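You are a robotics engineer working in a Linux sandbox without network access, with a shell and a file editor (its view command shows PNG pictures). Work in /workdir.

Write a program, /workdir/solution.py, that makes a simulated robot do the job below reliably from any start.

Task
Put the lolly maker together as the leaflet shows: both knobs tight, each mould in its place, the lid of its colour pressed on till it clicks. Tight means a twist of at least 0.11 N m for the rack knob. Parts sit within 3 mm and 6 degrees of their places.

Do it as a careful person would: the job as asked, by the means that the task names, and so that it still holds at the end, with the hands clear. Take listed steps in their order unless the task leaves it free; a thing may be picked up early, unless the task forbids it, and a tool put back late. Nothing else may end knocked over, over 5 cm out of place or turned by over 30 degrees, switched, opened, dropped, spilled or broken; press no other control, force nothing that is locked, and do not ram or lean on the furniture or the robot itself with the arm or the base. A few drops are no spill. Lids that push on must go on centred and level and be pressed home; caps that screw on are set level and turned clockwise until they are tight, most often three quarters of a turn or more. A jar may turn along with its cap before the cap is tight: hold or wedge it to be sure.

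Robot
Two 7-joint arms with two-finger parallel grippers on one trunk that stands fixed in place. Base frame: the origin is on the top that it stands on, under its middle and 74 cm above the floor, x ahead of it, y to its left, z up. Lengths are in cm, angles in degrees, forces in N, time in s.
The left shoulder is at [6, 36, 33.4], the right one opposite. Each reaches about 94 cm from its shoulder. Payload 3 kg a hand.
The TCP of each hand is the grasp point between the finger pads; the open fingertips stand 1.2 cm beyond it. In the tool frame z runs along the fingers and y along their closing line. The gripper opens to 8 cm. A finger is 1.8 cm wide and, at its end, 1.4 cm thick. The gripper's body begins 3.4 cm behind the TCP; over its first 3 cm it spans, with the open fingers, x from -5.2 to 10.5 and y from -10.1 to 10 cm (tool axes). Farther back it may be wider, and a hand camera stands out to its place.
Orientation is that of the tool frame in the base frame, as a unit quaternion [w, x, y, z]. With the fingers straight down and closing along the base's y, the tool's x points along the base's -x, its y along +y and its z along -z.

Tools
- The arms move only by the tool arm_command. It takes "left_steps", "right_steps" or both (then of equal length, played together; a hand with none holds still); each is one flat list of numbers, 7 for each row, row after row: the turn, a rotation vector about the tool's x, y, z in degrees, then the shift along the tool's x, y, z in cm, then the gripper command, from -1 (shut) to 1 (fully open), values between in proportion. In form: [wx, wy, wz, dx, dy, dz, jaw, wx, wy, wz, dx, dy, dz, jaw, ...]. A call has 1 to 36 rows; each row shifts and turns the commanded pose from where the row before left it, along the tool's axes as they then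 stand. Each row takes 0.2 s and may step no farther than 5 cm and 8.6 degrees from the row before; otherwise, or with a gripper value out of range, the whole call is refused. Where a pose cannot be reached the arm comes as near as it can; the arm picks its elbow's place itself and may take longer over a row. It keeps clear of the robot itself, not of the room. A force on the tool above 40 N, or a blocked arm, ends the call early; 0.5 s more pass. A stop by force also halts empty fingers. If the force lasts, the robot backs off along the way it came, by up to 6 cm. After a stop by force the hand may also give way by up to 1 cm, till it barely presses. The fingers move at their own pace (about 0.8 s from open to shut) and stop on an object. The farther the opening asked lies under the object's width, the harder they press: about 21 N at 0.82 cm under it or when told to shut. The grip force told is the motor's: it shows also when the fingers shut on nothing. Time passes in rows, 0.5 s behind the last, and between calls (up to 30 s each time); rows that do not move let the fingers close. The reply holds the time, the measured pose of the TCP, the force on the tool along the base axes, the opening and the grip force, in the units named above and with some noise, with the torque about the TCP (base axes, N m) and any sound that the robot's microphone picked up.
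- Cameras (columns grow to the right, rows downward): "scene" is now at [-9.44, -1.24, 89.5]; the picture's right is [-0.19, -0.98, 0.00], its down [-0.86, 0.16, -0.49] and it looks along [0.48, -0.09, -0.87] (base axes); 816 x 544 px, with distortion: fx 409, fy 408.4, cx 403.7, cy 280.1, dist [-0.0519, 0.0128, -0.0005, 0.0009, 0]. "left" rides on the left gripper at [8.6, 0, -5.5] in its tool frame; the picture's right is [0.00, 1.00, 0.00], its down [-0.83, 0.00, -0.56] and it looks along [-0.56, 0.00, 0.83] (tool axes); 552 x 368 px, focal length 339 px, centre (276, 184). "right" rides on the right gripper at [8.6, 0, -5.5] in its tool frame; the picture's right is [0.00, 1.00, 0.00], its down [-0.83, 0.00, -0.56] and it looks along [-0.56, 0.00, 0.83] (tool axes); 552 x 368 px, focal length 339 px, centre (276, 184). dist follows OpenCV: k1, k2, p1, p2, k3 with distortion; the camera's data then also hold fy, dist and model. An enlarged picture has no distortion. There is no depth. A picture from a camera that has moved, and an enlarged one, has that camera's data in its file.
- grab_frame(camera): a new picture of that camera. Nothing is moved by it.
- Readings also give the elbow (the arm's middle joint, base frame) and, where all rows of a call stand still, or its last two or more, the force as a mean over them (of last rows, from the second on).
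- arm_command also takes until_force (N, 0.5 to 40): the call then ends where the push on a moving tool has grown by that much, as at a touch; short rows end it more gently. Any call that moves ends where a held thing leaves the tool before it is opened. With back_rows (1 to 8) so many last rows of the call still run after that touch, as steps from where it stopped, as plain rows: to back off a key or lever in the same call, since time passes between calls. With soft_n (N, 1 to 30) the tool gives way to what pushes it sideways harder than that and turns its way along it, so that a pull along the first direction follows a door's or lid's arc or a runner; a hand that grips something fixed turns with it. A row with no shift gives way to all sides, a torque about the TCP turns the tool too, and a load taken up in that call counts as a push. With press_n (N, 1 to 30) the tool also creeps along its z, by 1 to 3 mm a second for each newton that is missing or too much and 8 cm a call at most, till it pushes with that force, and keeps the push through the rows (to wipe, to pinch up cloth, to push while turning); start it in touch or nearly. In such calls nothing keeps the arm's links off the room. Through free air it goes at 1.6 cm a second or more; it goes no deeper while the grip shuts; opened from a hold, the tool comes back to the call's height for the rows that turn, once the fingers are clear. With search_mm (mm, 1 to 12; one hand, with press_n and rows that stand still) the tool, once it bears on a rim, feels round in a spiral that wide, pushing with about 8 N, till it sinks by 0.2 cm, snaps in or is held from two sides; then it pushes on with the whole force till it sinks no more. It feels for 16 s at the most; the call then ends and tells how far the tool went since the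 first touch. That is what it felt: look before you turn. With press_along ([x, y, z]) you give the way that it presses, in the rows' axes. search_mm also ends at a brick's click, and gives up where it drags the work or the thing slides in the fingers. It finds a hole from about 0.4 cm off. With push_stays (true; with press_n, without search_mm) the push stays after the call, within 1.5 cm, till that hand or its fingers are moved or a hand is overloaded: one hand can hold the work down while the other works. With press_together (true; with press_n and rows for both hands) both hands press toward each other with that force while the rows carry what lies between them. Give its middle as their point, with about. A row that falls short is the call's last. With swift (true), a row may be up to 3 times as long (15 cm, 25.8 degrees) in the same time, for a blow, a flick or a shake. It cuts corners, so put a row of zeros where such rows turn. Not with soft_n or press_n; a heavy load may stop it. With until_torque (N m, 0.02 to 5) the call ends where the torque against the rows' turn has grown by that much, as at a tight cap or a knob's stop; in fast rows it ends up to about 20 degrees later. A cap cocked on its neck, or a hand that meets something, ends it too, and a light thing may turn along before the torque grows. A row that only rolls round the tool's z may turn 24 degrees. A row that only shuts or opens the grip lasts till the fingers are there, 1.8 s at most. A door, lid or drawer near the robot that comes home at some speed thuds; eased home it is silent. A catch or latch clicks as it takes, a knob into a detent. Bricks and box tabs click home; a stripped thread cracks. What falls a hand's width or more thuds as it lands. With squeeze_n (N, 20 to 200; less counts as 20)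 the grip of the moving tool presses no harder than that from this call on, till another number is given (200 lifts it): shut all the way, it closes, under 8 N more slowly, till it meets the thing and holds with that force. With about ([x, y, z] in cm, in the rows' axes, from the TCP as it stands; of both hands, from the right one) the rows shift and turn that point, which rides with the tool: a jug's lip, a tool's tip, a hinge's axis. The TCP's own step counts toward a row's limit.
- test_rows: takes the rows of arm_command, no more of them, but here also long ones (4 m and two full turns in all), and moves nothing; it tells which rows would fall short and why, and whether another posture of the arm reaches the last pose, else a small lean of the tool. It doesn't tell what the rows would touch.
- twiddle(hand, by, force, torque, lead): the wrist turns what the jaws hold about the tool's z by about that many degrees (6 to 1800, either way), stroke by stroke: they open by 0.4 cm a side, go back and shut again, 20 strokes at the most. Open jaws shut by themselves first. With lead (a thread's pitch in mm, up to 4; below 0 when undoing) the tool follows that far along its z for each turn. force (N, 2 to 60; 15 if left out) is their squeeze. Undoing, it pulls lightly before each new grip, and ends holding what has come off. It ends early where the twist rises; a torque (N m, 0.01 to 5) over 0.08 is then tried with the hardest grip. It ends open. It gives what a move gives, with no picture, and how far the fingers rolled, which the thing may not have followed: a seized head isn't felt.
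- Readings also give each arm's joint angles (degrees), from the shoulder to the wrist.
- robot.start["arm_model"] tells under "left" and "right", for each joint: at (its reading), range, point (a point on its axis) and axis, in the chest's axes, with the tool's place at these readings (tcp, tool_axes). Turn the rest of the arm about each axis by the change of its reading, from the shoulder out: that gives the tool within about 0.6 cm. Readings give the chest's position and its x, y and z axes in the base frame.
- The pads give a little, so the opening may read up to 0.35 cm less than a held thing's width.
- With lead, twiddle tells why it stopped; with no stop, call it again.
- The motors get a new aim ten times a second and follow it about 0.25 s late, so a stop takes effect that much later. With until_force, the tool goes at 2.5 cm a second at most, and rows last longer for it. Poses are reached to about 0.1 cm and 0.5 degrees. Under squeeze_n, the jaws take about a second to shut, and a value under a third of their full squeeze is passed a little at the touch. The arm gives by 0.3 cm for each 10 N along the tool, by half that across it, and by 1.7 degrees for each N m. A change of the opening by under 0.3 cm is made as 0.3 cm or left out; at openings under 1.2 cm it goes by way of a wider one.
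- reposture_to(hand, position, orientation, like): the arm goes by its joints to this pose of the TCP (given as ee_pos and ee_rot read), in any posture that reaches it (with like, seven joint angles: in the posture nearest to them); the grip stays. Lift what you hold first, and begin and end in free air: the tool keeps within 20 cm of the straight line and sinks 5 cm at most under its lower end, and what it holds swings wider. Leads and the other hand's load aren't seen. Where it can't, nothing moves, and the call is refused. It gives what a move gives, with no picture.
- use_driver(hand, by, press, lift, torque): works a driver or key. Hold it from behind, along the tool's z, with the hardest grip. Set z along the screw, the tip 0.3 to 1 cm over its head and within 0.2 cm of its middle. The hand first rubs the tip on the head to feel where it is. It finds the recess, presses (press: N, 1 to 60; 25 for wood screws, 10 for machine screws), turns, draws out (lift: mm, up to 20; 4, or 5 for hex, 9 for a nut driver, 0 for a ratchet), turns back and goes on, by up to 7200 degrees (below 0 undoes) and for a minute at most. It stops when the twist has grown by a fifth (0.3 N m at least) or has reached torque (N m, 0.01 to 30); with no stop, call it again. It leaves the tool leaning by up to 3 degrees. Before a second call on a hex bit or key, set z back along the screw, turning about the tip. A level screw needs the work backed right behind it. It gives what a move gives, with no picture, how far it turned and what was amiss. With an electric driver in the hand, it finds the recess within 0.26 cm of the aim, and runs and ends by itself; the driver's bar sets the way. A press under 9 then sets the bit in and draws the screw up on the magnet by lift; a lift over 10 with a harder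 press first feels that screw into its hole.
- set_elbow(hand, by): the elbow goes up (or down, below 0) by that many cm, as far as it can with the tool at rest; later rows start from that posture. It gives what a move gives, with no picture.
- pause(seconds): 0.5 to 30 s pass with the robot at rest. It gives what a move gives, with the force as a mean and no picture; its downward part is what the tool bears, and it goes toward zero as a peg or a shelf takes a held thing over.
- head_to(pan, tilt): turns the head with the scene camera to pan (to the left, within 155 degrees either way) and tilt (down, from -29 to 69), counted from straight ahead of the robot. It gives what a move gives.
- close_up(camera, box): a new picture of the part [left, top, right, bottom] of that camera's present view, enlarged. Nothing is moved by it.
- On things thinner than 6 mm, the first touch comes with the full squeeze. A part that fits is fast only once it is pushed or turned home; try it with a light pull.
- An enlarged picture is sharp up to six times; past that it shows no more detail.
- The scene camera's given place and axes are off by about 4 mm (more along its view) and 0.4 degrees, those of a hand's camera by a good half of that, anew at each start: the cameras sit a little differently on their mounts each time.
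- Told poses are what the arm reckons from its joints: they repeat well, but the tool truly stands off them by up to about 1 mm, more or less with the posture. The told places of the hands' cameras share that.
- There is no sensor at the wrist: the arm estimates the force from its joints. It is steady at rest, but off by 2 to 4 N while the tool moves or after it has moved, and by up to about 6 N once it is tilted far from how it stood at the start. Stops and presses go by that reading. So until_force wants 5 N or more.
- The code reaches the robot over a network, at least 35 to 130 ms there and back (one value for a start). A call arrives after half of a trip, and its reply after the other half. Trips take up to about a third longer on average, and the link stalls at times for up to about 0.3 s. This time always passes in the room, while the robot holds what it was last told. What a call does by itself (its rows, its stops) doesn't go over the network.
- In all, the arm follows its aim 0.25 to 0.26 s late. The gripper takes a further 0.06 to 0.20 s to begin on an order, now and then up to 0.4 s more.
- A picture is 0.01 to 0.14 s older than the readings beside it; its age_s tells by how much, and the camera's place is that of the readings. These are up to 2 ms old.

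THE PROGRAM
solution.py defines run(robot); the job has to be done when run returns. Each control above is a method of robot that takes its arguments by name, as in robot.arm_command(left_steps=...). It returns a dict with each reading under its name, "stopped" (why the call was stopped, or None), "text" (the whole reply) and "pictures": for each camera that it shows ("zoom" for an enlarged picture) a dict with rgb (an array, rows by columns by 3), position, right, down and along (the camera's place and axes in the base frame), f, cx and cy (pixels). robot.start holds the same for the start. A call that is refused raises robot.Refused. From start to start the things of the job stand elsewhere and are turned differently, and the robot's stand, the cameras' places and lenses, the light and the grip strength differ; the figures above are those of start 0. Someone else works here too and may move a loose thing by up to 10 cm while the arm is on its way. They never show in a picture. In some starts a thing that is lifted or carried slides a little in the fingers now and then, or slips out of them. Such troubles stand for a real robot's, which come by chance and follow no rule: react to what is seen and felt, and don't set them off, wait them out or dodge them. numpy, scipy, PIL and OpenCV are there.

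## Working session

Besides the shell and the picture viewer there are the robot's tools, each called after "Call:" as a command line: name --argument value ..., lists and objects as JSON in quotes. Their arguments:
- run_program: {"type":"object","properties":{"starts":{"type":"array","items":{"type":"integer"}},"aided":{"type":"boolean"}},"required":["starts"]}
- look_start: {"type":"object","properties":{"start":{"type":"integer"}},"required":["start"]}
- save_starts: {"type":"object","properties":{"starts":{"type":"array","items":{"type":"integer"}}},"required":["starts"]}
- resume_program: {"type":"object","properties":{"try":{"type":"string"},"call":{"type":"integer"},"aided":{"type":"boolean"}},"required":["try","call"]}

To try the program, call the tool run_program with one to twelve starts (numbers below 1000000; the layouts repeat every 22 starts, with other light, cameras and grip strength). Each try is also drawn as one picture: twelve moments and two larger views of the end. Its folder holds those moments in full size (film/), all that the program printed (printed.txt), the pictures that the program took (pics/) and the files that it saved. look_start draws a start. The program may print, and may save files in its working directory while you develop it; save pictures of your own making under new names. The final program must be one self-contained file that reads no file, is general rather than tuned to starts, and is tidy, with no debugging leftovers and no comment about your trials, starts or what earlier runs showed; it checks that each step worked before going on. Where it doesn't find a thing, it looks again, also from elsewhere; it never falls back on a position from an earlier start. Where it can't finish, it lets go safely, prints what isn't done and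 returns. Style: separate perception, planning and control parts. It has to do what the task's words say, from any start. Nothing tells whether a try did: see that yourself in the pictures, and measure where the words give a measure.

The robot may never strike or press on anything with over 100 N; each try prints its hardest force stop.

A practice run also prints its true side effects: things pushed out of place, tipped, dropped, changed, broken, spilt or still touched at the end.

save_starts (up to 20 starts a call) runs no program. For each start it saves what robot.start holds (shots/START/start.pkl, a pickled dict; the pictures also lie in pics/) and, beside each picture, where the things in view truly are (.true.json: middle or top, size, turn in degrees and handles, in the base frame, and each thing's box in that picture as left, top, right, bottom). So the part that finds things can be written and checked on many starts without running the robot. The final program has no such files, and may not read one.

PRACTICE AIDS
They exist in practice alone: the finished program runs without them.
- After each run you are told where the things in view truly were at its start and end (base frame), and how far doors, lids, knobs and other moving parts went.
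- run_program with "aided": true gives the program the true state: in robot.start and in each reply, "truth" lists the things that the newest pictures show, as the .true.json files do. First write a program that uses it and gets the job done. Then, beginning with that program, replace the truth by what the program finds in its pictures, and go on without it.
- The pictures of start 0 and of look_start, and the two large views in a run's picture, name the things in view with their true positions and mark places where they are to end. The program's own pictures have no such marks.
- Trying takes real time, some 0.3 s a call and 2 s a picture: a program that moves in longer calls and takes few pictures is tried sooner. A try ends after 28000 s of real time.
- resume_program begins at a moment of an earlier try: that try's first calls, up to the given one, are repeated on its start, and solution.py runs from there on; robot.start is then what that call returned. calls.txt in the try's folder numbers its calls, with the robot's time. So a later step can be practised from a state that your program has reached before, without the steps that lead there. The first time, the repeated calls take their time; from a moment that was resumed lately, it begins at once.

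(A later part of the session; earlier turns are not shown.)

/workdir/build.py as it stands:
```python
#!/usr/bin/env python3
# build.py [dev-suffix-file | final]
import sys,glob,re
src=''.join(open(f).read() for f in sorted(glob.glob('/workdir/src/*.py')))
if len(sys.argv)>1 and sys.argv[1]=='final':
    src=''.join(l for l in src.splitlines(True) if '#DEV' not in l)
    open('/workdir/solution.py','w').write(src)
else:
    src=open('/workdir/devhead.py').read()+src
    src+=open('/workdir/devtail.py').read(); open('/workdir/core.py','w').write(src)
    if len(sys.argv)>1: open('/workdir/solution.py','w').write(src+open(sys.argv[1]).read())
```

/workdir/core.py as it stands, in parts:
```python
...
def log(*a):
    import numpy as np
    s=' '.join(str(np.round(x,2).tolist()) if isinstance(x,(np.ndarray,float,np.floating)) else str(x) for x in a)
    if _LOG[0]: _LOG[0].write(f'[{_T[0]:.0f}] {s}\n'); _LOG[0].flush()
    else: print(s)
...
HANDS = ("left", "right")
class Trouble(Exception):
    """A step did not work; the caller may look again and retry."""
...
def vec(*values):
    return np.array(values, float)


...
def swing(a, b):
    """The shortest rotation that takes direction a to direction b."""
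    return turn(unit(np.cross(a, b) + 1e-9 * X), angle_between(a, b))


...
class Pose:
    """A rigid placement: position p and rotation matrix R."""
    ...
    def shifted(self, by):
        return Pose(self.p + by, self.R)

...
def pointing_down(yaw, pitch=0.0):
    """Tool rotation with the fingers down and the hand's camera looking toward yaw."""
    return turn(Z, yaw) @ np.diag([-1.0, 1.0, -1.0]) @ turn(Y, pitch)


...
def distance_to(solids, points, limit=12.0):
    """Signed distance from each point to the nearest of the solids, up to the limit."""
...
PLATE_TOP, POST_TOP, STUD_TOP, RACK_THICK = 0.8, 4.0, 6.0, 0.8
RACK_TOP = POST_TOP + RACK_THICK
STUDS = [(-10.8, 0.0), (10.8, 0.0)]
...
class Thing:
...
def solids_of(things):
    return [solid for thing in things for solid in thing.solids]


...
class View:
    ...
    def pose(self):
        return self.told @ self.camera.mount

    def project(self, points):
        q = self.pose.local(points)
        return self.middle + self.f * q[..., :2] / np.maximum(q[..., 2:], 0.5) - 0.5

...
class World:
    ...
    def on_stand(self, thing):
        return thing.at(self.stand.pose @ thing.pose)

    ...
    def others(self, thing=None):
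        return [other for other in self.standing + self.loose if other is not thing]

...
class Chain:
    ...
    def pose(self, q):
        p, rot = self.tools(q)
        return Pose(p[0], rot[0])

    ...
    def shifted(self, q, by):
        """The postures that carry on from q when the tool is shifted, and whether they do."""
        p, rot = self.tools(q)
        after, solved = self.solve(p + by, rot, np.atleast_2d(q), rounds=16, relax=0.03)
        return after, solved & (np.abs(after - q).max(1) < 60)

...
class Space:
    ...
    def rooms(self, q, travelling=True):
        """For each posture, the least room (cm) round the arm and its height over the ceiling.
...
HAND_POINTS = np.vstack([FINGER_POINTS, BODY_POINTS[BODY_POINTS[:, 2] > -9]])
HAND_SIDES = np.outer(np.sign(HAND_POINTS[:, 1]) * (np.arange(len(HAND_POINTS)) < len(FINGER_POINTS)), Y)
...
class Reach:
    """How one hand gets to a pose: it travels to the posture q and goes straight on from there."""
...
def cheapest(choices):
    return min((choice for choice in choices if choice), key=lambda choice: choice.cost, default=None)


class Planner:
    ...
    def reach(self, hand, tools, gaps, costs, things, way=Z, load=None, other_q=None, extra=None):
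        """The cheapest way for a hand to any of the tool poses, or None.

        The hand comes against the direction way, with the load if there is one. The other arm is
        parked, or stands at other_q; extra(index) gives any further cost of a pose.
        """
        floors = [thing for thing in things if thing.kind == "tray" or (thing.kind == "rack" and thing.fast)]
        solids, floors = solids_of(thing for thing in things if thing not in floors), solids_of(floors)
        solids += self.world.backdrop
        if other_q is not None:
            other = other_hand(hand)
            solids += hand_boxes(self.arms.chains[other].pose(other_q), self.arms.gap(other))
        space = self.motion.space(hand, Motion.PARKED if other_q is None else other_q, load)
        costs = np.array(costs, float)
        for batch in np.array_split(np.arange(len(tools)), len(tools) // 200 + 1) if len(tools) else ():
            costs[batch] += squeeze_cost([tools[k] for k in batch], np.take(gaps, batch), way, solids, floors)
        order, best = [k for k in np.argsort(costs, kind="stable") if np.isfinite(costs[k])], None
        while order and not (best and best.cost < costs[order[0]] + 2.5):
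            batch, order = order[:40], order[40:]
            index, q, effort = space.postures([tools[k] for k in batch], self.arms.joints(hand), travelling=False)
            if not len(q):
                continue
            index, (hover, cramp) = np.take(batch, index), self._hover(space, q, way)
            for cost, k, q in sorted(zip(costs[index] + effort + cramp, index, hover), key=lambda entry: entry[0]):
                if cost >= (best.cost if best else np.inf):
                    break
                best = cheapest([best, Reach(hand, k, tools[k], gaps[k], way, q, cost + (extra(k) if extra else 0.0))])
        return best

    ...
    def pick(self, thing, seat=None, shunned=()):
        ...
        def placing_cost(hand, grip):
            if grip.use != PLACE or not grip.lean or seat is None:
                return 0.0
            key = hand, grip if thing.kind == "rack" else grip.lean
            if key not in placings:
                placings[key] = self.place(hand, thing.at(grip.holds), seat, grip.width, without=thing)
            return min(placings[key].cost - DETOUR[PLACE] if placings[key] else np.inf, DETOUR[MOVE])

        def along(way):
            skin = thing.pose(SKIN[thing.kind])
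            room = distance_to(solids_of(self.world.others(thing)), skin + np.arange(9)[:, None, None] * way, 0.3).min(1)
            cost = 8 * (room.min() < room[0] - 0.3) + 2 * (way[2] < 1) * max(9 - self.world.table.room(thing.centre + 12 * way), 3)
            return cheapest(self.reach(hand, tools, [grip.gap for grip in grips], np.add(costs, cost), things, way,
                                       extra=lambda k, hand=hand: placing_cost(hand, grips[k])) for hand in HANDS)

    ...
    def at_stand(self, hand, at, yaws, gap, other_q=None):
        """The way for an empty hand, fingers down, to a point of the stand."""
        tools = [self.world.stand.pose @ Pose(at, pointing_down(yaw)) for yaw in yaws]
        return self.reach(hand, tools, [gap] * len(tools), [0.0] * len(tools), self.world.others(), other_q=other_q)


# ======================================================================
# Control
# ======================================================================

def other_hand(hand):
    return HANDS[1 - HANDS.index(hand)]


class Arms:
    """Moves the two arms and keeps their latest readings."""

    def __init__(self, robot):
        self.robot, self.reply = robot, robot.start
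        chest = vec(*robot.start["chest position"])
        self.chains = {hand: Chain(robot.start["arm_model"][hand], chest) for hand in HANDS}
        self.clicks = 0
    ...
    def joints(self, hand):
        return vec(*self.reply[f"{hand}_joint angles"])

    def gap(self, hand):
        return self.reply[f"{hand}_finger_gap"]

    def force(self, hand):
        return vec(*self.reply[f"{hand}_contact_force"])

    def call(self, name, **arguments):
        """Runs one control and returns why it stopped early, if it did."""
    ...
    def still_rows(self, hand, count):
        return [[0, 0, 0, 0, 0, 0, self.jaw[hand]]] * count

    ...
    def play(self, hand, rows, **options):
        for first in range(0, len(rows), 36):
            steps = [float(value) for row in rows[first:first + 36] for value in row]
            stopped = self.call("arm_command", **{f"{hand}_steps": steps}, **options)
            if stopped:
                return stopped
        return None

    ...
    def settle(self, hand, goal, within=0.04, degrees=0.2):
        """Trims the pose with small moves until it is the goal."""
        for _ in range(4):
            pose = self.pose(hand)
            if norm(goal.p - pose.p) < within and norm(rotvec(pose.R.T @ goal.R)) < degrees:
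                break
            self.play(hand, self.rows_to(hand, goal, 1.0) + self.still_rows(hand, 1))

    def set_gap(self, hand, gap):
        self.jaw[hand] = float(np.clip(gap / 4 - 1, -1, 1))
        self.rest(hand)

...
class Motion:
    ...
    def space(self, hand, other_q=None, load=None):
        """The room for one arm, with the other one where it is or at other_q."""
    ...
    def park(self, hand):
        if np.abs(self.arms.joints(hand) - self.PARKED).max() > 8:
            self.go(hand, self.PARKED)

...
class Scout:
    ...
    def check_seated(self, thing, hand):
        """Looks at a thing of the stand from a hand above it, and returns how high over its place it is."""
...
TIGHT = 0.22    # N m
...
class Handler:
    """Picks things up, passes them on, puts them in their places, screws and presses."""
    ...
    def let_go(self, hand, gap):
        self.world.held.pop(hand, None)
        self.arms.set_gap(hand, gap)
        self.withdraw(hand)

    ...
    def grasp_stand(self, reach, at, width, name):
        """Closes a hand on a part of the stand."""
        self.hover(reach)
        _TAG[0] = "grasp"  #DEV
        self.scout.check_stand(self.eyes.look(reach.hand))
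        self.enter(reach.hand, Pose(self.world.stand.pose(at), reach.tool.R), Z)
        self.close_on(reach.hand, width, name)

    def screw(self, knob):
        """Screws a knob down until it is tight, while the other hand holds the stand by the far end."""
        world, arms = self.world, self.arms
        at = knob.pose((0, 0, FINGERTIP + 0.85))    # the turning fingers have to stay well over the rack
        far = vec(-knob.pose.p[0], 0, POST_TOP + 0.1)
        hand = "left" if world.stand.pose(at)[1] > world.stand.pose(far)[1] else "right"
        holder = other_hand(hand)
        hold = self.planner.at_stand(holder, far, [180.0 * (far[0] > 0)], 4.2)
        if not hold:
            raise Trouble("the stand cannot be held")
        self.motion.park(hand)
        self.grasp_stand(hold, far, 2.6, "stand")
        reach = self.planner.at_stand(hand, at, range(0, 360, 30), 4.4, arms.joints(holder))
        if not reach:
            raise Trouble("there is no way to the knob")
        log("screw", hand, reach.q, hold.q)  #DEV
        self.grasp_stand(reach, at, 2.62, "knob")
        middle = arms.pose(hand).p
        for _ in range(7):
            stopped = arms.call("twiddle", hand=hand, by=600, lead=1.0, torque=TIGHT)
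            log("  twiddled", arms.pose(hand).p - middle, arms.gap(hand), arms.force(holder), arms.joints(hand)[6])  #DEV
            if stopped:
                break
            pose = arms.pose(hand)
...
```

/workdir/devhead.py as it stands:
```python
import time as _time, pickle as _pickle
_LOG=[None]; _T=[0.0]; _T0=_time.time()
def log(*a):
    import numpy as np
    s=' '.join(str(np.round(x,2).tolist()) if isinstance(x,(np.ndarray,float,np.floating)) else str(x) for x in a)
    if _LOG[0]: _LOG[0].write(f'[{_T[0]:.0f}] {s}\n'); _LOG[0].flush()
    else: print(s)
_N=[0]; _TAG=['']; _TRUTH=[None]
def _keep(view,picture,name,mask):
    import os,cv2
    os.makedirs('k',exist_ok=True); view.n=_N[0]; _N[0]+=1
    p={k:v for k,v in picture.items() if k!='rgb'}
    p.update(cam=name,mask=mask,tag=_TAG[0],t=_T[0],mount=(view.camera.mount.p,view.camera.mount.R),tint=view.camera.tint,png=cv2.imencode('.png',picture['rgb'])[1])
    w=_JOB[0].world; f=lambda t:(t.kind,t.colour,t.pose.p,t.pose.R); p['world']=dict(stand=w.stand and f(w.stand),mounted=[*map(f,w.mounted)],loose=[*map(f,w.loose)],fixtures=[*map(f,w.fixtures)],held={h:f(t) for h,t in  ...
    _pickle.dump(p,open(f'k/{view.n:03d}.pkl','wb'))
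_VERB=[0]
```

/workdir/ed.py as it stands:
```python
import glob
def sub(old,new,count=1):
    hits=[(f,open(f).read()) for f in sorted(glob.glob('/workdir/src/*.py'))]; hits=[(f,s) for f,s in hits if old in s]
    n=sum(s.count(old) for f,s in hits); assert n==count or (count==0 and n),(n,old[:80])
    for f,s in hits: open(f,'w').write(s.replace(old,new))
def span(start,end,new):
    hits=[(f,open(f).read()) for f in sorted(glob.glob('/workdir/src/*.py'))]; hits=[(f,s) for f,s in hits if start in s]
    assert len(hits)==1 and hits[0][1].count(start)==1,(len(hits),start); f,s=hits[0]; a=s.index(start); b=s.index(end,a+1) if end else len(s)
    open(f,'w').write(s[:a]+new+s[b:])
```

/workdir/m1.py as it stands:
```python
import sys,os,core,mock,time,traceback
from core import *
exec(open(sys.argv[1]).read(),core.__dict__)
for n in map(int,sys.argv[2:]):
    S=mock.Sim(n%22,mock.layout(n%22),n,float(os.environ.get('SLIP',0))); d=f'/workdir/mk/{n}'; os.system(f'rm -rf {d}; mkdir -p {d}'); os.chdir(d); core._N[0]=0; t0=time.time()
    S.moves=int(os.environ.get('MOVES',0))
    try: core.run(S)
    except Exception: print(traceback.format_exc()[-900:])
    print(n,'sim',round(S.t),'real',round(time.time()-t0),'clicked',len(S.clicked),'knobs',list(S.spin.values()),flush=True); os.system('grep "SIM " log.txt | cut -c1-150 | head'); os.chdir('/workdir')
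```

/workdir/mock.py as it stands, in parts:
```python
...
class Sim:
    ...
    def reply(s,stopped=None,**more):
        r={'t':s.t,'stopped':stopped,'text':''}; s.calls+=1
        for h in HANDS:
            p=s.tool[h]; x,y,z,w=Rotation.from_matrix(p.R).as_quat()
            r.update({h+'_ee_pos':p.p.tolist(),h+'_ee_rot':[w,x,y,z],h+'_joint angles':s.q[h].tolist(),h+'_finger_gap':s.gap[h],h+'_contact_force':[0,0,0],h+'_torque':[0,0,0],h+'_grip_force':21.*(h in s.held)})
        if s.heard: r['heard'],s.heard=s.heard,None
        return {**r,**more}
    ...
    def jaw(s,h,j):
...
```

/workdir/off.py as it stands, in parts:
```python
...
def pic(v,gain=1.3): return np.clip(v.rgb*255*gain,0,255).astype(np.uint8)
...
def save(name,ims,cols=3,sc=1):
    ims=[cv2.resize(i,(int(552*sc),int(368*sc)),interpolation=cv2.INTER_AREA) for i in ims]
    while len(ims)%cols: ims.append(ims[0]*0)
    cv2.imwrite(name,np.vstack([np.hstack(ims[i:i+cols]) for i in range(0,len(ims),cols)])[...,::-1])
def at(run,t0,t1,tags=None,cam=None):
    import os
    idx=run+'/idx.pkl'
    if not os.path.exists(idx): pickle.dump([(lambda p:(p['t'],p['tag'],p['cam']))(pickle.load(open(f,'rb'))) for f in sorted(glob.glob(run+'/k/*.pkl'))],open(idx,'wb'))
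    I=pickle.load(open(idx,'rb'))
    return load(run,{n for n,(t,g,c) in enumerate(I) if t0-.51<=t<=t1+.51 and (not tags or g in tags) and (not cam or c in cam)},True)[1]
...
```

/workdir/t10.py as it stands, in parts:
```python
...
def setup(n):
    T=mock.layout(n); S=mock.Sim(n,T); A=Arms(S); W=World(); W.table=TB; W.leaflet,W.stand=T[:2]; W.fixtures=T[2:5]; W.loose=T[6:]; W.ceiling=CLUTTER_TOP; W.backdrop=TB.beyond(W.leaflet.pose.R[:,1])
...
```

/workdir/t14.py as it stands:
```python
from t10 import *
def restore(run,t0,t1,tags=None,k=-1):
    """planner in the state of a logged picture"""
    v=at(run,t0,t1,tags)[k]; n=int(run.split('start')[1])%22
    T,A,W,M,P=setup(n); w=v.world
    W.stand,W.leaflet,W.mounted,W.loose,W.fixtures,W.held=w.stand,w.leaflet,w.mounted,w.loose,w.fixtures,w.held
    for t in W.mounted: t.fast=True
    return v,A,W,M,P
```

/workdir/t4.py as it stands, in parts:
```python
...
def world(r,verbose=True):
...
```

```bash
cd /workdir && cat > _t.py <<'E'
from off import *
V=at('runs/027_start97',320,580,('grasp','seated'))+at('runs/027_start88',290,550,('grasp','seated'))
print([(v.t,v.tag,v.camera.name) for v in V])
ims=[]
for v in V:
    k=[v.world.on_stand(m) for m in v.world.mounted if m.kind=='knob'][0]; u=v.project(k.centre).astype(int); im=np.pad(pic(v),((80,80),(80,80),(0,0)))
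    u=u.clip(0,(551,367)); ims.append(im[u[1]+40:u[1]+120,u[0]+20:u[0]+140])
save('v/a.png',ims,5,0.5)
E
python _t.py
```

```text
[(325.9, 'grasp', 'right'), (491.3, 'seated', 'right'), (544.8, 'grasp', 'left'), (556.7, 'grasp', 'right'), (578.6, 'seated', 'right'), (295.9, 'grasp', 'right'), (473.0, 'seated', 'right'), (503.0, 'grasp', 'left'), (513.2, 'grasp', 'right'), (548.6, 'seated', 'right')]
```

View /workdir/v/a.png

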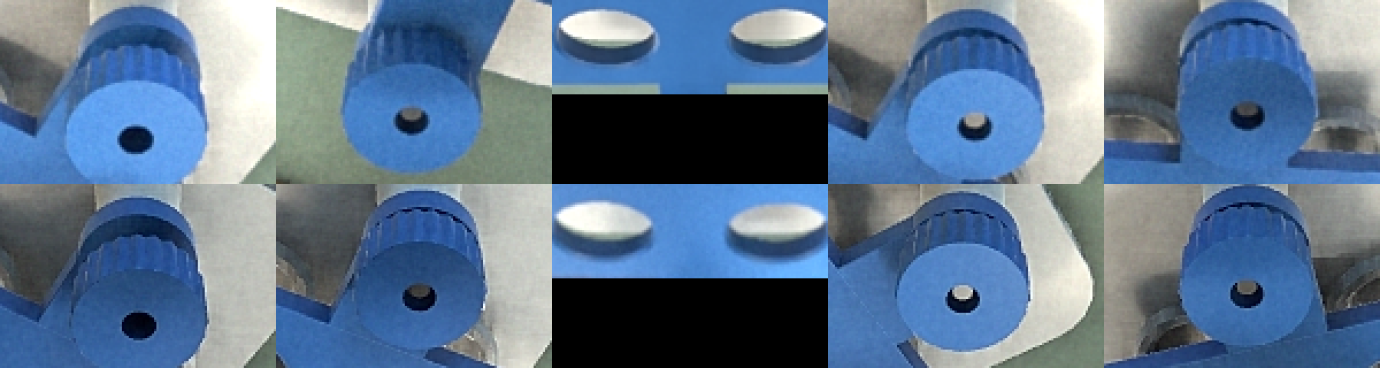

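```bash
cd /workdir && python - <<'E'
from ed import *
sub('''        parked, or stands at other_q; extra(index) gives any further cost of a pose.''','''        parked, or stands at other_q; extra(reach) gives any further cost of a way.''')
sub('''                best = cheapest([best, Reach(hand, k, tools[k], gaps[k], way, q, cost + (extra(k) if extra else 0.0))])
''','''                reach = Reach(hand, k, tools[k], gaps[k], way, q, cost)
                reach.cost += extra(reach) if extra else 0.0
                best = cheapest([best, np.isfinite(reach.cost) and reach])
''')
sub('''extra=lambda k, hand=hand: placing_cost(hand, grips[k]))''','''extra=lambda reach: placing_cost(reach.hand, grips[reach.index]))''')
sub('''        return self.reach(hand, tools, [gap] * len(tools), [0.0] * len(tools), self.world.others(), other_q=other_q)
''','''        return self.reach(hand, tools, [gap] * len(tools), [0.0] * len(tools), self.world.others(), other_q=other_q)

    def to_knob(self, hand, at, holder_q):
        """The way for a hand to a knob, while the other arm holds the stand."""
        return self.at_stand(hand, at, range(0, 360, 60), 4.4, holder_q)

    def to_hold(self, lug, at):
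        """The way for one hand to hold the stand by a lug, such that the other can get to the knob; or None."""
        def knob_cost(hold):
            chain = self.arms.chains[hold.hand]
            reach = self.to_knob(other_hand(hold.hand), at, chain.shifted(hold.q, hold.tool.p - chain.pose(hold.q).p)[0][0])
            return reach.cost if reach else np.inf

        leans = (0, 12, 24)
        tools = [self.world.stand.pose @ Pose(lug, pointing_down(180 * (lug[0] > 0), -lean)) for lean in leans]
        return cheapest(self.reach(hand, tools, [4.2] * len(tools), np.divide(leans, 8), self.world.others(), extra=knob_cost)
                        for hand in HANDS)
''')
span('''        hand = "left" if world.stand.pose(at)[1]''','''        log("screw", hand''','''        hold = self.planner.to_hold(far, at)
        if not hold:
            raise Trouble("the stand cannot be held")
        holder, hand = hold.hand, other_hand(hold.hand)
        self.motion.park(hand)
        self.grasp_stand(hold, far, 2.6, "stand")
        reach = self.planner.to_knob(hand, at, arms.joints(holder))
        if not reach:
            self.motion.barred[holder].append(hold.q)
            raise Trouble("there is no way to the knob")
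''')
E
./build.py; cat > t17.py <<'E'
from t10 import *
print(setup(0)[1].chains['left'].low,setup(0)[1].chains['left'].high,setup(0)[1].chains['right'].low,setup(0)[1].chains['right'].high)
for n in map(int,sys.argv[1:]):
    T,A,W,M,P=setup(n); W.loose=[t for t in W.loose if t.kind!='rack']; W.mounted=[Thing('rack','blue',Pose((0,0,4)),fast=True)]; out=[]
    for s in STUDS:
        at=vec(*s,RACK_TOP+2.05); far=vec(-s[0],0,4.1); t=time.time(); h=P.to_hold(far,at)
        if not h: out.append('NONE'); continue
        c=A.chains[h.hand]; q=c.shifted(h.q,h.tool.p-c.pose(h.q).p)[0][0]; r=P.to_knob(other_hand(h.hand),at,q); c2=A.chains[r.hand]; q2=c2.shifted(r.q,r.tool.p-c2.pose(r.q).p)[0][0]
        Q=np.tile(q2,(12,1)); Q[:,6]=np.arange(-165,180,30)
        lean=W.stand.pose.R.T@h.tool.axis
        out.append(f'hold {h.hand} lean {np.degrees(np.arcsin(-lean[0]*np.sign(far[0]))):.0f} cost {h.cost:.1f} knob {r.cost:.1f} {q2.round()} swing {M.space(r.hand,q).rooms(Q,False)[0].min():.1f} {time.time()-t:.0f}s')
    print(n,*out,sep=' | ')
E
(python t17.py 0 1 2 3 4 5 6 7 8 9 10 > o1.txt &); python t17.py 11 12 13 14 15 16 17 18 19 20 21 > o2.txt; sleep 5; cat o1.txt; tail -n +2 o2.txt
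```

```text
[-164.  -99. -164.    6. -164.  -33. -209.] [164.  99. 164. 174. 164. 179. 119.] [-164.  -99. -164.    6. -164.  -33. -209.] [164.  99. 164. 174. 164. 179. 119.]
0 | hold left lean -0 cost 3.4 knob 1.9 [ -9.  22.  44. 146. -42.  23. -28.] swing 4.4 1s | hold right lean 0 cost 3.6 knob 1.4 [-12.  38.  41. 121. -42.  37. -82.] swing 4.9 1s
1 | hold left lean -0 cost 3.3 knob 1.8 [ -8.  24.  44. 143. -42.  25. -42.] swing 3.1 1s | hold right lean 0 cost 3.3 knob 1.5 [  7.  25.  19. 132. -18.  26. -25.] swing 5.0 1s
2 | hold left lean -0 cost 3.5 knob 2.0 [ -14.   32.   55.  141.  -55.   31. -127.] swing 3.2 1s | hold right lean 0 cost 3.7 knob 1.6 [-17.  36.  43. 124. -44.  36. -88.] swing 5.1 0s
3 | hold left lean -0 cost 3.4 knob 1.8 [-13.  29.  50. 141. -50.  29. -98.] swing 4.9 1s | hold right lean 0 cost 3.4 knob 1.5 [  5.  23.  18. 136. -18.  24. -24.] swing 5.0 1s
4 | hold left lean -0 cost 3.6 knob 2.1 [ -11.   32.   55.  141.  -55.   31. -126.] swing 3.7 1s | hold right lean 0 cost 3.8 knob 1.6 [-21.  33.  45. 131. -45.  33. -85.] swing 5.0 0s
5 | hold left lean -0 cost 3.5 knob 2.0 [-10.  21.  46. 148. -43.  22. -30.] swing 3.5 1s | hold right lean 0 cost 3.6 knob 1.5 [-14.  34.  42. 128. -43.  34. -75.] swing 4.9 1s
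6 | hold left lean -0 cost 3.3 knob 1.8 [-11.  24.  44. 144. -42.  24. -46.] swing 3.3 1s | hold right lean 0 cost 3.3 knob 1.4 [  8.  26.  19. 130. -19.  26. -22.] swing 4.9 1s
7 | hold left lean -0 cost 3.8 knob 2.2 [ -8.  22.  49. 148. -46.  23. -82.] swing 4.9 1s | hold right lean 0 cost 3.9 knob 1.6 [ -9.  25.  35. 137. -34.  26. -21.] swing 4.9 1s
8 | hold left lean -0 cost 3.6 knob 1.9 [ -13.   29.   51.  141.  -51.   29. -105.] swing 4.9 1s | hold right lean 0 cost 3.6 knob 1.7 [ 21.  17.   4. 145.  -4.  19. -25.] swing 5.0 1s
9 | hold left lean -0 cost 3.5 knob 1.9 [ -14.   28.   51.  143.  -50.   28. -103.] swing 4.9 1s | hold right lean 0 cost 3.6 knob 1.6 [ 22.  18.   4. 143.  -4.  20. -27.] swing 5.1 1s
10 | hold left lean -0 cost 3.3 knob 1.9 [ -7.  24.  43. 143. -41.  25. -33.] swing 4.8 1s | hold right lean 0 cost 3.5 knob 1.5 [-15.  36.  41. 124. -42.  35. -79.] swing 4.9 0s
11 | hold left lean -0 cost 4.0 knob 2.4 [ 15.  25.  35. 137. -34.  26.  -3.] swing 1.7 1s | hold right lean 0 cost 4.1 knob 1.8 [ -29.   41.   52.  126.  -54.   39. -155.] swing 4.6 1s
12 | hold left lean -0 cost 3.3 knob 1.8 [ -2.  26.  40. 138. -39.  27. -33.] swing 4.4 1s | hold right lean 0 cost 3.3 knob 1.4 [-18.  36.  41. 124. -42.  35. -81.] swing 4.9 1s
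13 | hold left lean -0 cost 3.1 knob 1.6 [ -2.  22.  34. 142. -32.  23.   1.] swing 5.1 1s | hold right lean 0 cost 3.1 knob 1.4 [  5.  28.  21. 127. -21.  28. -79.] swing 4.9 1s
14 | hold left lean -0 cost 3.5 knob 2.0 [  5.  25.  38. 139. -37.  26. -18.] swing 2.7 1s | hold right lean 0 cost 3.7 knob 1.6 [-19.  37.  43. 123. -44.  36. -92.] swing 5.1 0s
15 | hold left lean -0 cost 3.4 knob 1.9 [  2.  28.  40. 136. -40.  28. -36.] swing 5.0 1s | hold right lean 0 cost 3.4 knob 1.5 [-14.  27.  33. 133. -32.  27. -24.] swing 5.0 1s
16 | hold left lean -0 cost 3.6 knob 2.0 [ -14.   35.   56.  138.  -57.   35. -143.] swing 3.2 1s | hold right lean 0 cost 3.6 knob 1.6 [-15.  25.  34. 137. -33.  26. -21.] swing 4.9 1s
17 | hold left lean -0 cost 3.7 knob 2.1 [-11.  22.  49. 149. -47.  23. -85.] swing 5.0 1s | hold right lean 0 cost 3.8 knob 1.6 [-17.  31.  44. 133. -44.  31. -73.] swing 4.9 1s
18 | hold left lean -0 cost 3.7 knob 2.1 [ -14.   31.   56.  143.  -57.   31. -133.] swing 4.9 1s | hold right lean 0 cost 3.9 knob 1.6 [-13.  25.  35. 137. -35.  26. -24.] swing 5.0 1s
19 | hold left lean -0 cost 3.2 knob 1.8 [ -3.  26.  40. 139. -39.  26. -32.] swing 3.9 1s | hold right lean 0 cost 3.3 knob 1.4 [-15.  38.  40. 119. -41.  37. -84.] swing 5.0 1s
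20 | hold left lean -0 cost 3.6 knob 1.9 [-11.  28.  50. 142. -50.  28. -99.] swing 4.9 1s | hold right lean 0 cost 3.7 knob 1.7 [  6.  18.  18. 144. -16.  20. -21.] swing 4.9 1s
21 | hold left lean -0 cost 3.6 knob 2.1 [ -10.   33.   55.  140.  -55.   32. -125.] swing 3.4 1s | hold right lean 0 cost 3.8 knob 1.6 [-22.  34.  44. 130. -45.  33. -87.] swing 5.1 1s
```

```bash
cd /workdir && cat > _t.py <<'E'
from t14 import *
v,A,W,M,P=restore('runs/027_start99',297,298)
for s in STUDS:
    at=vec(*s,RACK_TOP+2.05); far=vec(-s[0],0,4.1); h=P.to_hold(far,at); print(h and (h.hand,h.cost,h.q,h.tool.axis))
    old=P.at_stand(h.hand,far,[180.*(far[0]>0)],4.2); c=A.chains[h.hand]; q=c.shifted(old.q,old.tool.p-c.pose(old.q).p)[0][0]; print(' old',old.q,q,P.to_knob(other_hand(h.hand),at,q) is not None)
for n in range(22):
    T,A,W,M,P=setup(n); out=[]
    for s in STUDS:
        pts=np.vstack([(W.stand.pose@Pose((*s,6.5),pointing_down(y)))(HAND_POINTS+2*HAND_SIDES) for y in range(0,360,15)])
        out+=[distance_to(W.leaflet.solids,pts).min().round(1),distance_to(solids_of(W.fixtures+[t for t in W.loose if t.kind!='rack']),pts).min().round(1)]
    print(n,*out,end=' | ')
E
python _t.py
```

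```text
('left', np.float64(3.9690275250459073), array([ -30.37,   27.04,   55.57,  129.47,  -35.59,   40.13, -105.32]), array([ 0.,  0., -1.]))
 old [  26.06   14.97    0.12  131.4    -0.06   33.62 -129.84] [  25.36   28.31    0.71  129.72   -0.9    21.98 -129.23] False
('right', np.float64(4.064498137218991), array([ 27.8 ,  10.34,  26.26, 140.13,  -8.91,  30.88,  37.41]), array([ 0.,  0., -1.]))
 old [ 27.8   10.34  26.26 140.13  -8.91  30.88  37.41] [ 33.02  25.69  18.25 137.56 -24.04  19.47  48.43] True
0 12.0 3.3 12.0 4.5 | 1 12.0 5.3 12.0 3.9 | 2 8.0 2.9 12.0 4.5 | 3 12.0 4.9 6.4 4.3 | 4 10.4 5.1 11.4 3.5 | 5 10.5 4.0 10.2 5.7 | 6 12.0 3.3 10.8 4.6 | 7 6.4 4.5 7.8 5.8 | 8 10.5 2.9 6.0 4.9 | 9 12.0 3.8 5.3 4.9 | 10 12.0 2.5 12.0 3.9 | 11 5.6 3.3 12.0 4.3 | 12 8.8 3.5 9.3 4.3 | 13 12.0 1.9 11.5 0.4 | 14 9.6 5.2 9.4 4.3 | 15 12.0 4.1 10.6 4.0 | 16 7.8 4.8 4.8 4.3 | 17 6.8 5.2 9.9 4.9 | 18 10.4 4.7 9.7 4.7 | 19 12.0 3.3 12.0 4.3 | 20 12.0 2.5 5.2 4.6 | 21 8.8 6.9 7.2 4.3 | 
```

```bash
cd /workdir && cat d6.py | head -40; grep -n "until_torque\|torque" mock.py | head; cat > d7.py <<'E'
def _state(arms,hand,holder,mid):
    return ("z-tq",round(arms.reply[hand+"_torque"][2],3),"F",arms.force(hand),"Fh",arms.force(holder),"off",arms.pose(hand).p-mid,"gap",arms.gap(hand),"j7",arms.joints(hand)[6],"tilt",180-arms.pose(hand).tilt)
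def _roll(arms,hand,deg,step,**o):
    n=int(np.ceil(abs(deg)/step)); a=arms.pose(hand).yaw; j=arms.joints(hand)[6]
    s=arms.play(hand,[[0,0,deg/n,0,0,0,arms.jaw[hand]]]*n+arms.still_rows(hand,0),**o)
    d=(a-arms.pose(hand).yaw); dj=(arms.joints(hand)[6]-j)*_SG[0]
    return s,dj+(d-dj+180)%360-180
_SG=[1]
def _screw(self,knob):
    world,arms=self.world,self.arms
    at=knob.pose((0,0,1.75)); far=vec(-knob.pose.p[0],0,POST_TOP+.1)
    hold=self.planner.to_hold(far,at); holder,hand=hold.hand,other_hand(hold.hand)
    self.motion.park(hand); self.grasp_stand(hold,far,2.6,"stand")
    reach=self.planner.to_knob(hand,at,arms.joints(holder)); log("screw",hand,reach.q,hold.q)
    self.grasp_stand(reach,at,2.62,"knob")
    mid=arms.pose(hand).p; ch=arms.chains[hand]; sg=_SG[0]=np.sign(ch.axes[6]@ch.tool.axis); log("sign",sg)
    lo,hi=ch.low[6]+22,ch.high[6]-22
    def rewind(way):
        arms.set_gap(hand,3.8)
        end=(lo if sg*way>0 else hi)
        _roll(arms,hand,(end-arms.joints(hand)[6])*sg,23.9)
        p=arms.pose(hand); arms.settle(hand,Pose(mid,swing(p.axis,-Z)@p.R),.08,.6)
        arms.set_gap(hand,0); log("  gripped",*_state(arms,hand,holder,mid))
    def wind(total,step,tq):
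        done=0
        while abs(done)<abs(total)-10:
            rewind(np.sign(total))
            s,d=_roll(arms,hand,np.sign(total)*min(abs(total-done),hi-lo),step,**({"until_torque":tq} if tq else {})); done+=d
            log("  stroke",d,done,*_state(arms,hand,holder,mid))
            if s: break
        return done
    def creep(limit):
        rewind(1); tot=0
        for k in range(60):
            if (hi-arms.joints(hand)[6] if sg>0 else arms.joints(hand)[6]-lo)<15: rewind(1)
            s,d=_roll(arms,hand,10,5); tot+=d; arms.play(hand,arms.still_rows(hand,2))
            log("   creep",tot,*_state(arms,hand,holder,mid))
            if s or abs(arms.reply[hand+"_torque"][2])>limit: break
    done=wind(1950,23.9,.15); log("A",done)
    creep(.24); log("B")
    for step,tq in ((23.9,.12),(12,.15),(8,.2),(4,.2)):
        wind(-200,12,None); d=wind(600,step,tq); arms.play(hand,arms.still_rows(hand,2)); log("D",step,tq,d,*_state(arms,hand,holder,mid))
    for k in range(4):
        wind(-200,12,None); arms.set_gap(hand,3.8); _roll(arms,hand,(-45-arms.joints(hand)[6])*sg,23.9)
        s=arms.call("twiddle",hand=hand,by=600,lead=1.0,torque=TIGHT); log("T",*_state(arms,hand,holder,mid))
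    if knob.pose.p[0]>0:
        creep(.7); log("E")
    self.let_go(hand,reach.gap); log("height",self.scout.check_seated(knob,hand)); knob.fast=True
    self.let_go(holder,hold.gap)
Handler.screw=_screw
_ls=leaflet_steps
def leaflet_steps(plan): return _ls(plan)[:3]
E
./build.py d7.py; cat build.py | head -20
```

```text
_steps0=leaflet_steps
def leaflet_steps(plan): return [s for s in _steps0(plan) if s.kind!='knob']
_aim0,_put0,_res0,_sink0,_press0=Handler.aim,Handler.put_in,Handler.reseat,Handler.sink,Handler.press
_S={'mode':None,'re':False,'seen':set()}
def _aim(self,hand,seat):
    g=_aim0(self,hand,seat); m=_S['mode']
    if m and self.world.held[hand].kind=='lid':
        if m[0]=='off': g=g.shifted(m[1]*direction(m[2]))
        if m[0]=='tilt':
            c=self.world.stand.pose(seat.p); R=turn(direction(m[2]),m[1]); g=Pose(c+R@(g.p-c),R@g.R)
    return g
def _put(self,hand,seat,goal,gap):
    k=int(np.argmin([norm(seat.p[:2]-s) for s in SEATS]))
    if self.world.held[hand].kind!='lid' or _S['re'] or k in _S['seen']: return _put0(self,hand,seat,goal,gap)
    _S['seen'].add(k); r=np.random.default_rng(int(abs(self.world.stand.pose.p[0])*1000)+k)
    m=[('redo',),('off',r.uniform(.15,.25),r.uniform(0,360)),('tilt',r.uniform(2,5),r.uniform(0,360)),('drop',),('off',r.uniform(.25,.4),r.uniform(0,360)),('tilt',r.uniform(5,9),r.uniform(0,360))][k]
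    _S['mode']=m; log('EXP',m)
    try: _put0(self,hand,seat,goal,gap)
    finally: _S['mode']=None
    t=self.world.seated('lid',seat); log('EXP result',m[:2],t.fast)
    if m[0]=='redo': t.fast=False
def _sink(self,hand,goal,slack):
    if _S['mode']==('drop',): self.arms.move(hand,goal.shifted(.35*Z),.3); return 0.
    return _sink0(self,hand,goal,slack)
def _press(self,hand,clicks):
    if _S['mode']==('drop',): return self.arms.clicks>clicks
    return _press0(self,hand,clicks)
_cnt={}
def _res(self,lid):
    _S['re']=True; key=tuple(lid.pose.p); _cnt[key]=_cnt.get(key,0)+1
    try:
        if _cnt[key]>3: lid.fast=True; log('EXP gave up on it'); return
        _res0(self,lid); log('EXP reseated')
    finally: _S['re']=False
Handler.aim,Handler.put_in,Handler.reseat,Handler.sink,Handler.press=_aim,_put,_res,_sink,_press
40:            r.update({h+'_ee_pos':p.p.tolist(),h+'_ee_rot':[w,x,y,z],h+'_joint angles':s.q[h].tolist(),h+'_finger_gap':s.gap[h],h+'_contact_force':[0,0,0],h+'_torque':[0,0,0],h+'_grip_force':21.*(h in s.held)})
145:    def arm_command(s,left_steps=None,right_steps=None,until_force=None,until_torque=None,press_n=None,**o):
158:                    if until_torque and s.spin.get(own,0)>=2000: return s.reply('the twist at the wrist rose to the torque asked for')
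176:    def twiddle(s,hand,by,force=15,torque=None,lead=0):
179:            s.screw(t,by); why='the twist at the wrist rose to the torque asked for' if s.spin[t]>=2000 else None
#!/usr/bin/env python3
# build.py [dev-suffix-file | final]
import sys,glob,re
src=''.join(open(f).read() for f in sorted(glob.glob('/workdir/src/*.py')))
if len(sys.argv)>1 and sys.argv[1]=='final':
    src=''.join(l for l in src.splitlines(True) if '#DEV' not in l)
    open('/workdir/solution.py','w').write(src)
else:
    src=open('/workdir/devhead.py').read()+src
    src+=open('/workdir/devtail.py').read(); open('/workdir/core.py','w').write(src)
    if len(sys.argv)>1: open('/workdir/solution.py','w').write(src+open(sys.argv[1]).read())
```

```bash
cd /workdir && timeout 500 python m1.py d7.py 11 2>&1 | tail -n 5; grep -v "creep" mk/11/log.txt | grep -A14 "screw " | head -30 | cut -c1-170; grep -c TROUBLE mk/11/log.txt
```

```text
The lolly maker is put together.
11 sim 1380 real 116 clicked 0 knobs [2000, 2000]
[296] screw right [25.0, 10.73, 29.04, 139.95, -10.11, 31.03, 39.09] [-30.03, 27.35, 55.44, 129.06, -35.77, 40.35, -106.15]
[303]   stand [-0.01, 0.04, -0.0] -0.19 sup 0.77 0.49
[306]   advance right short [0.0, 0.0, 0.0] force [0.0, 0.0, 0.0]
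[307]   closed right gap 2.62 for 2.62 force [0.0, 0.0, 0.0]
[307] sign 1.0
[311]   gripped z-tq 0 F [0.0, 0.0, 0.0] Fh [0.0, 0.0, 0.0] off [0.0, 0.0, 0.0] gap 2.61 j7 -159.18 tilt 0.0
[314]   stroke 284.0 284.0 z-tq 0 F [0.0, 0.0, 0.0] Fh [0.0, 0.0, 0.0] off [0.0, 0.0, 0.0] gap 2.61 j7 88.79 tilt 0.0
[318]   gripped z-tq 0 F [0.0, 0.0, 0.0] Fh [0.0, 0.0, 0.0] off [0.0, 0.0, 0.0] gap 2.61 j7 -152.48 tilt 0.0
[321]   stroke 284.0 568.0 z-tq 0 F [0.0, 0.0, 0.0] Fh [0.0, 0.0, 0.0] off [0.0, 0.0, 0.0] gap 2.61 j7 94.96 tilt 0.0
[325]   gripped z-tq 0 F [0.0, 0.0, 0.0] Fh [0.0, 0.0, 0.0] off [0.0, 0.0, 0.0] gap 2.6 j7 -151.28 tilt 0.0
[328]   stroke 284.0 852.0 z-tq 0 F [0.0, 0.0, 0.0] Fh [0.0, 0.0, 0.0] off [0.0, 0.0, 0.0] gap 2.6 j7 96.01 tilt 0.0
[333]   gripped z-tq 0 F [0.0, 0.0, 0.0] Fh [0.0, 0.0, 0.0] off [0.0, 0.0, 0.0] gap 2.6 j7 -150.88 tilt 0.0
[335]   stroke 284.0 1136.0 z-tq 0 F [0.0, 0.0, 0.0] Fh [0.0, 0.0, 0.0] off [0.0, 0.0, 0.0] gap 2.6 j7 96.37 tilt 0.0
[340]   gripped z-tq 0 F [0.0, 0.0, 0.0] Fh [0.0, 0.0, 0.0] off [0.0, 0.0, 0.0] gap 2.6 j7 -150.65 tilt 0.0
[343]   stroke 284.0 1420.0 z-tq 0 F [0.0, 0.0, 0.0] Fh [0.0, 0.0, 0.0] off [0.0, 0.0, 0.0] gap 2.6 j7 96.57 tilt 0.0
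--
[792] screw left [-37.41, 34.14, 63.38, 128.03, -45.29, 44.92, -160.1] [26.84, 10.63, 27.39, 139.87, -9.49, 31.01, 39.03]
[800]   stand [-0.01, 0.01, 0.0] -0.05 sup 0.74 0.54
[804]   advance left short [0.0, 0.0, 0.0] force [0.0, 0.0, 0.0]
[805]   closed left gap 2.62 for 2.62 force [0.0, 0.0, 0.0]
[805] sign -1.0
[809]   gripped z-tq 0 F [0.0, 0.0, 0.0] Fh [0.0, 0.0, 0.0] off [0.0, 0.0, 0.0] gap 2.62 j7 63.57 tilt 0.0
[812]   stroke 284.0 284.0 z-tq 0 F [0.0, 0.0, 0.0] Fh [0.0, 0.0, 0.0] off [0.0, 0.0, 0.0] gap 2.62 j7 -184.85 tilt 0.0
[816]   gripped z-tq 0 F [0.0, 0.0, 0.0] Fh [0.0, 0.0, 0.0] off [0.0, 0.0, 0.0] gap 2.62 j7 61.1 tilt 0.0
[819]   stroke 284.0 568.0 z-tq 0 F [0.0, 0.0, 0.0] Fh [0.0, 0.0, 0.0] off [0.0, 0.0, 0.0] gap 2.62 j7 -187.1 tilt 0.0
[823]   gripped z-tq 0 F [0.0, 0.0, 0.0] Fh [0.0, 0.0, 0.0] off [0.0, 0.0, 0.0] gap 2.62 j7 60.86 tilt 0.0
[826]   stroke 284.0 852.0 z-tq 0 F [0.0, 0.0, 0.0] Fh [0.0, 0.0, 0.0] off [0.0, 0.0, 0.0] gap 2.62 j7 -187.19 tilt 0.0
[830]   gripped z-tq 0 F [0.0, 0.0, 0.0] Fh [0.0, 0.0, 0.0] off [0.0, 0.0, 0.0] gap 2.62 j7 60.82 tilt 0.0
[833]   stroke 284.0 1136.0 z-tq 0 F [0.0, 0.0, 0.0] Fh [0.0, 0.0, 0.0] off [0.0, 0.0, 0.0] gap 2.62 j7 -187.14 tilt 0.0
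[837]   gripped z-tq 0 F [0.0, 0.0, 0.0] Fh [0.0, 0.0, 0.0] off [0.0, 0.0, 0.0] gap 2.62 j7 60.8 tilt 0.0
0
```

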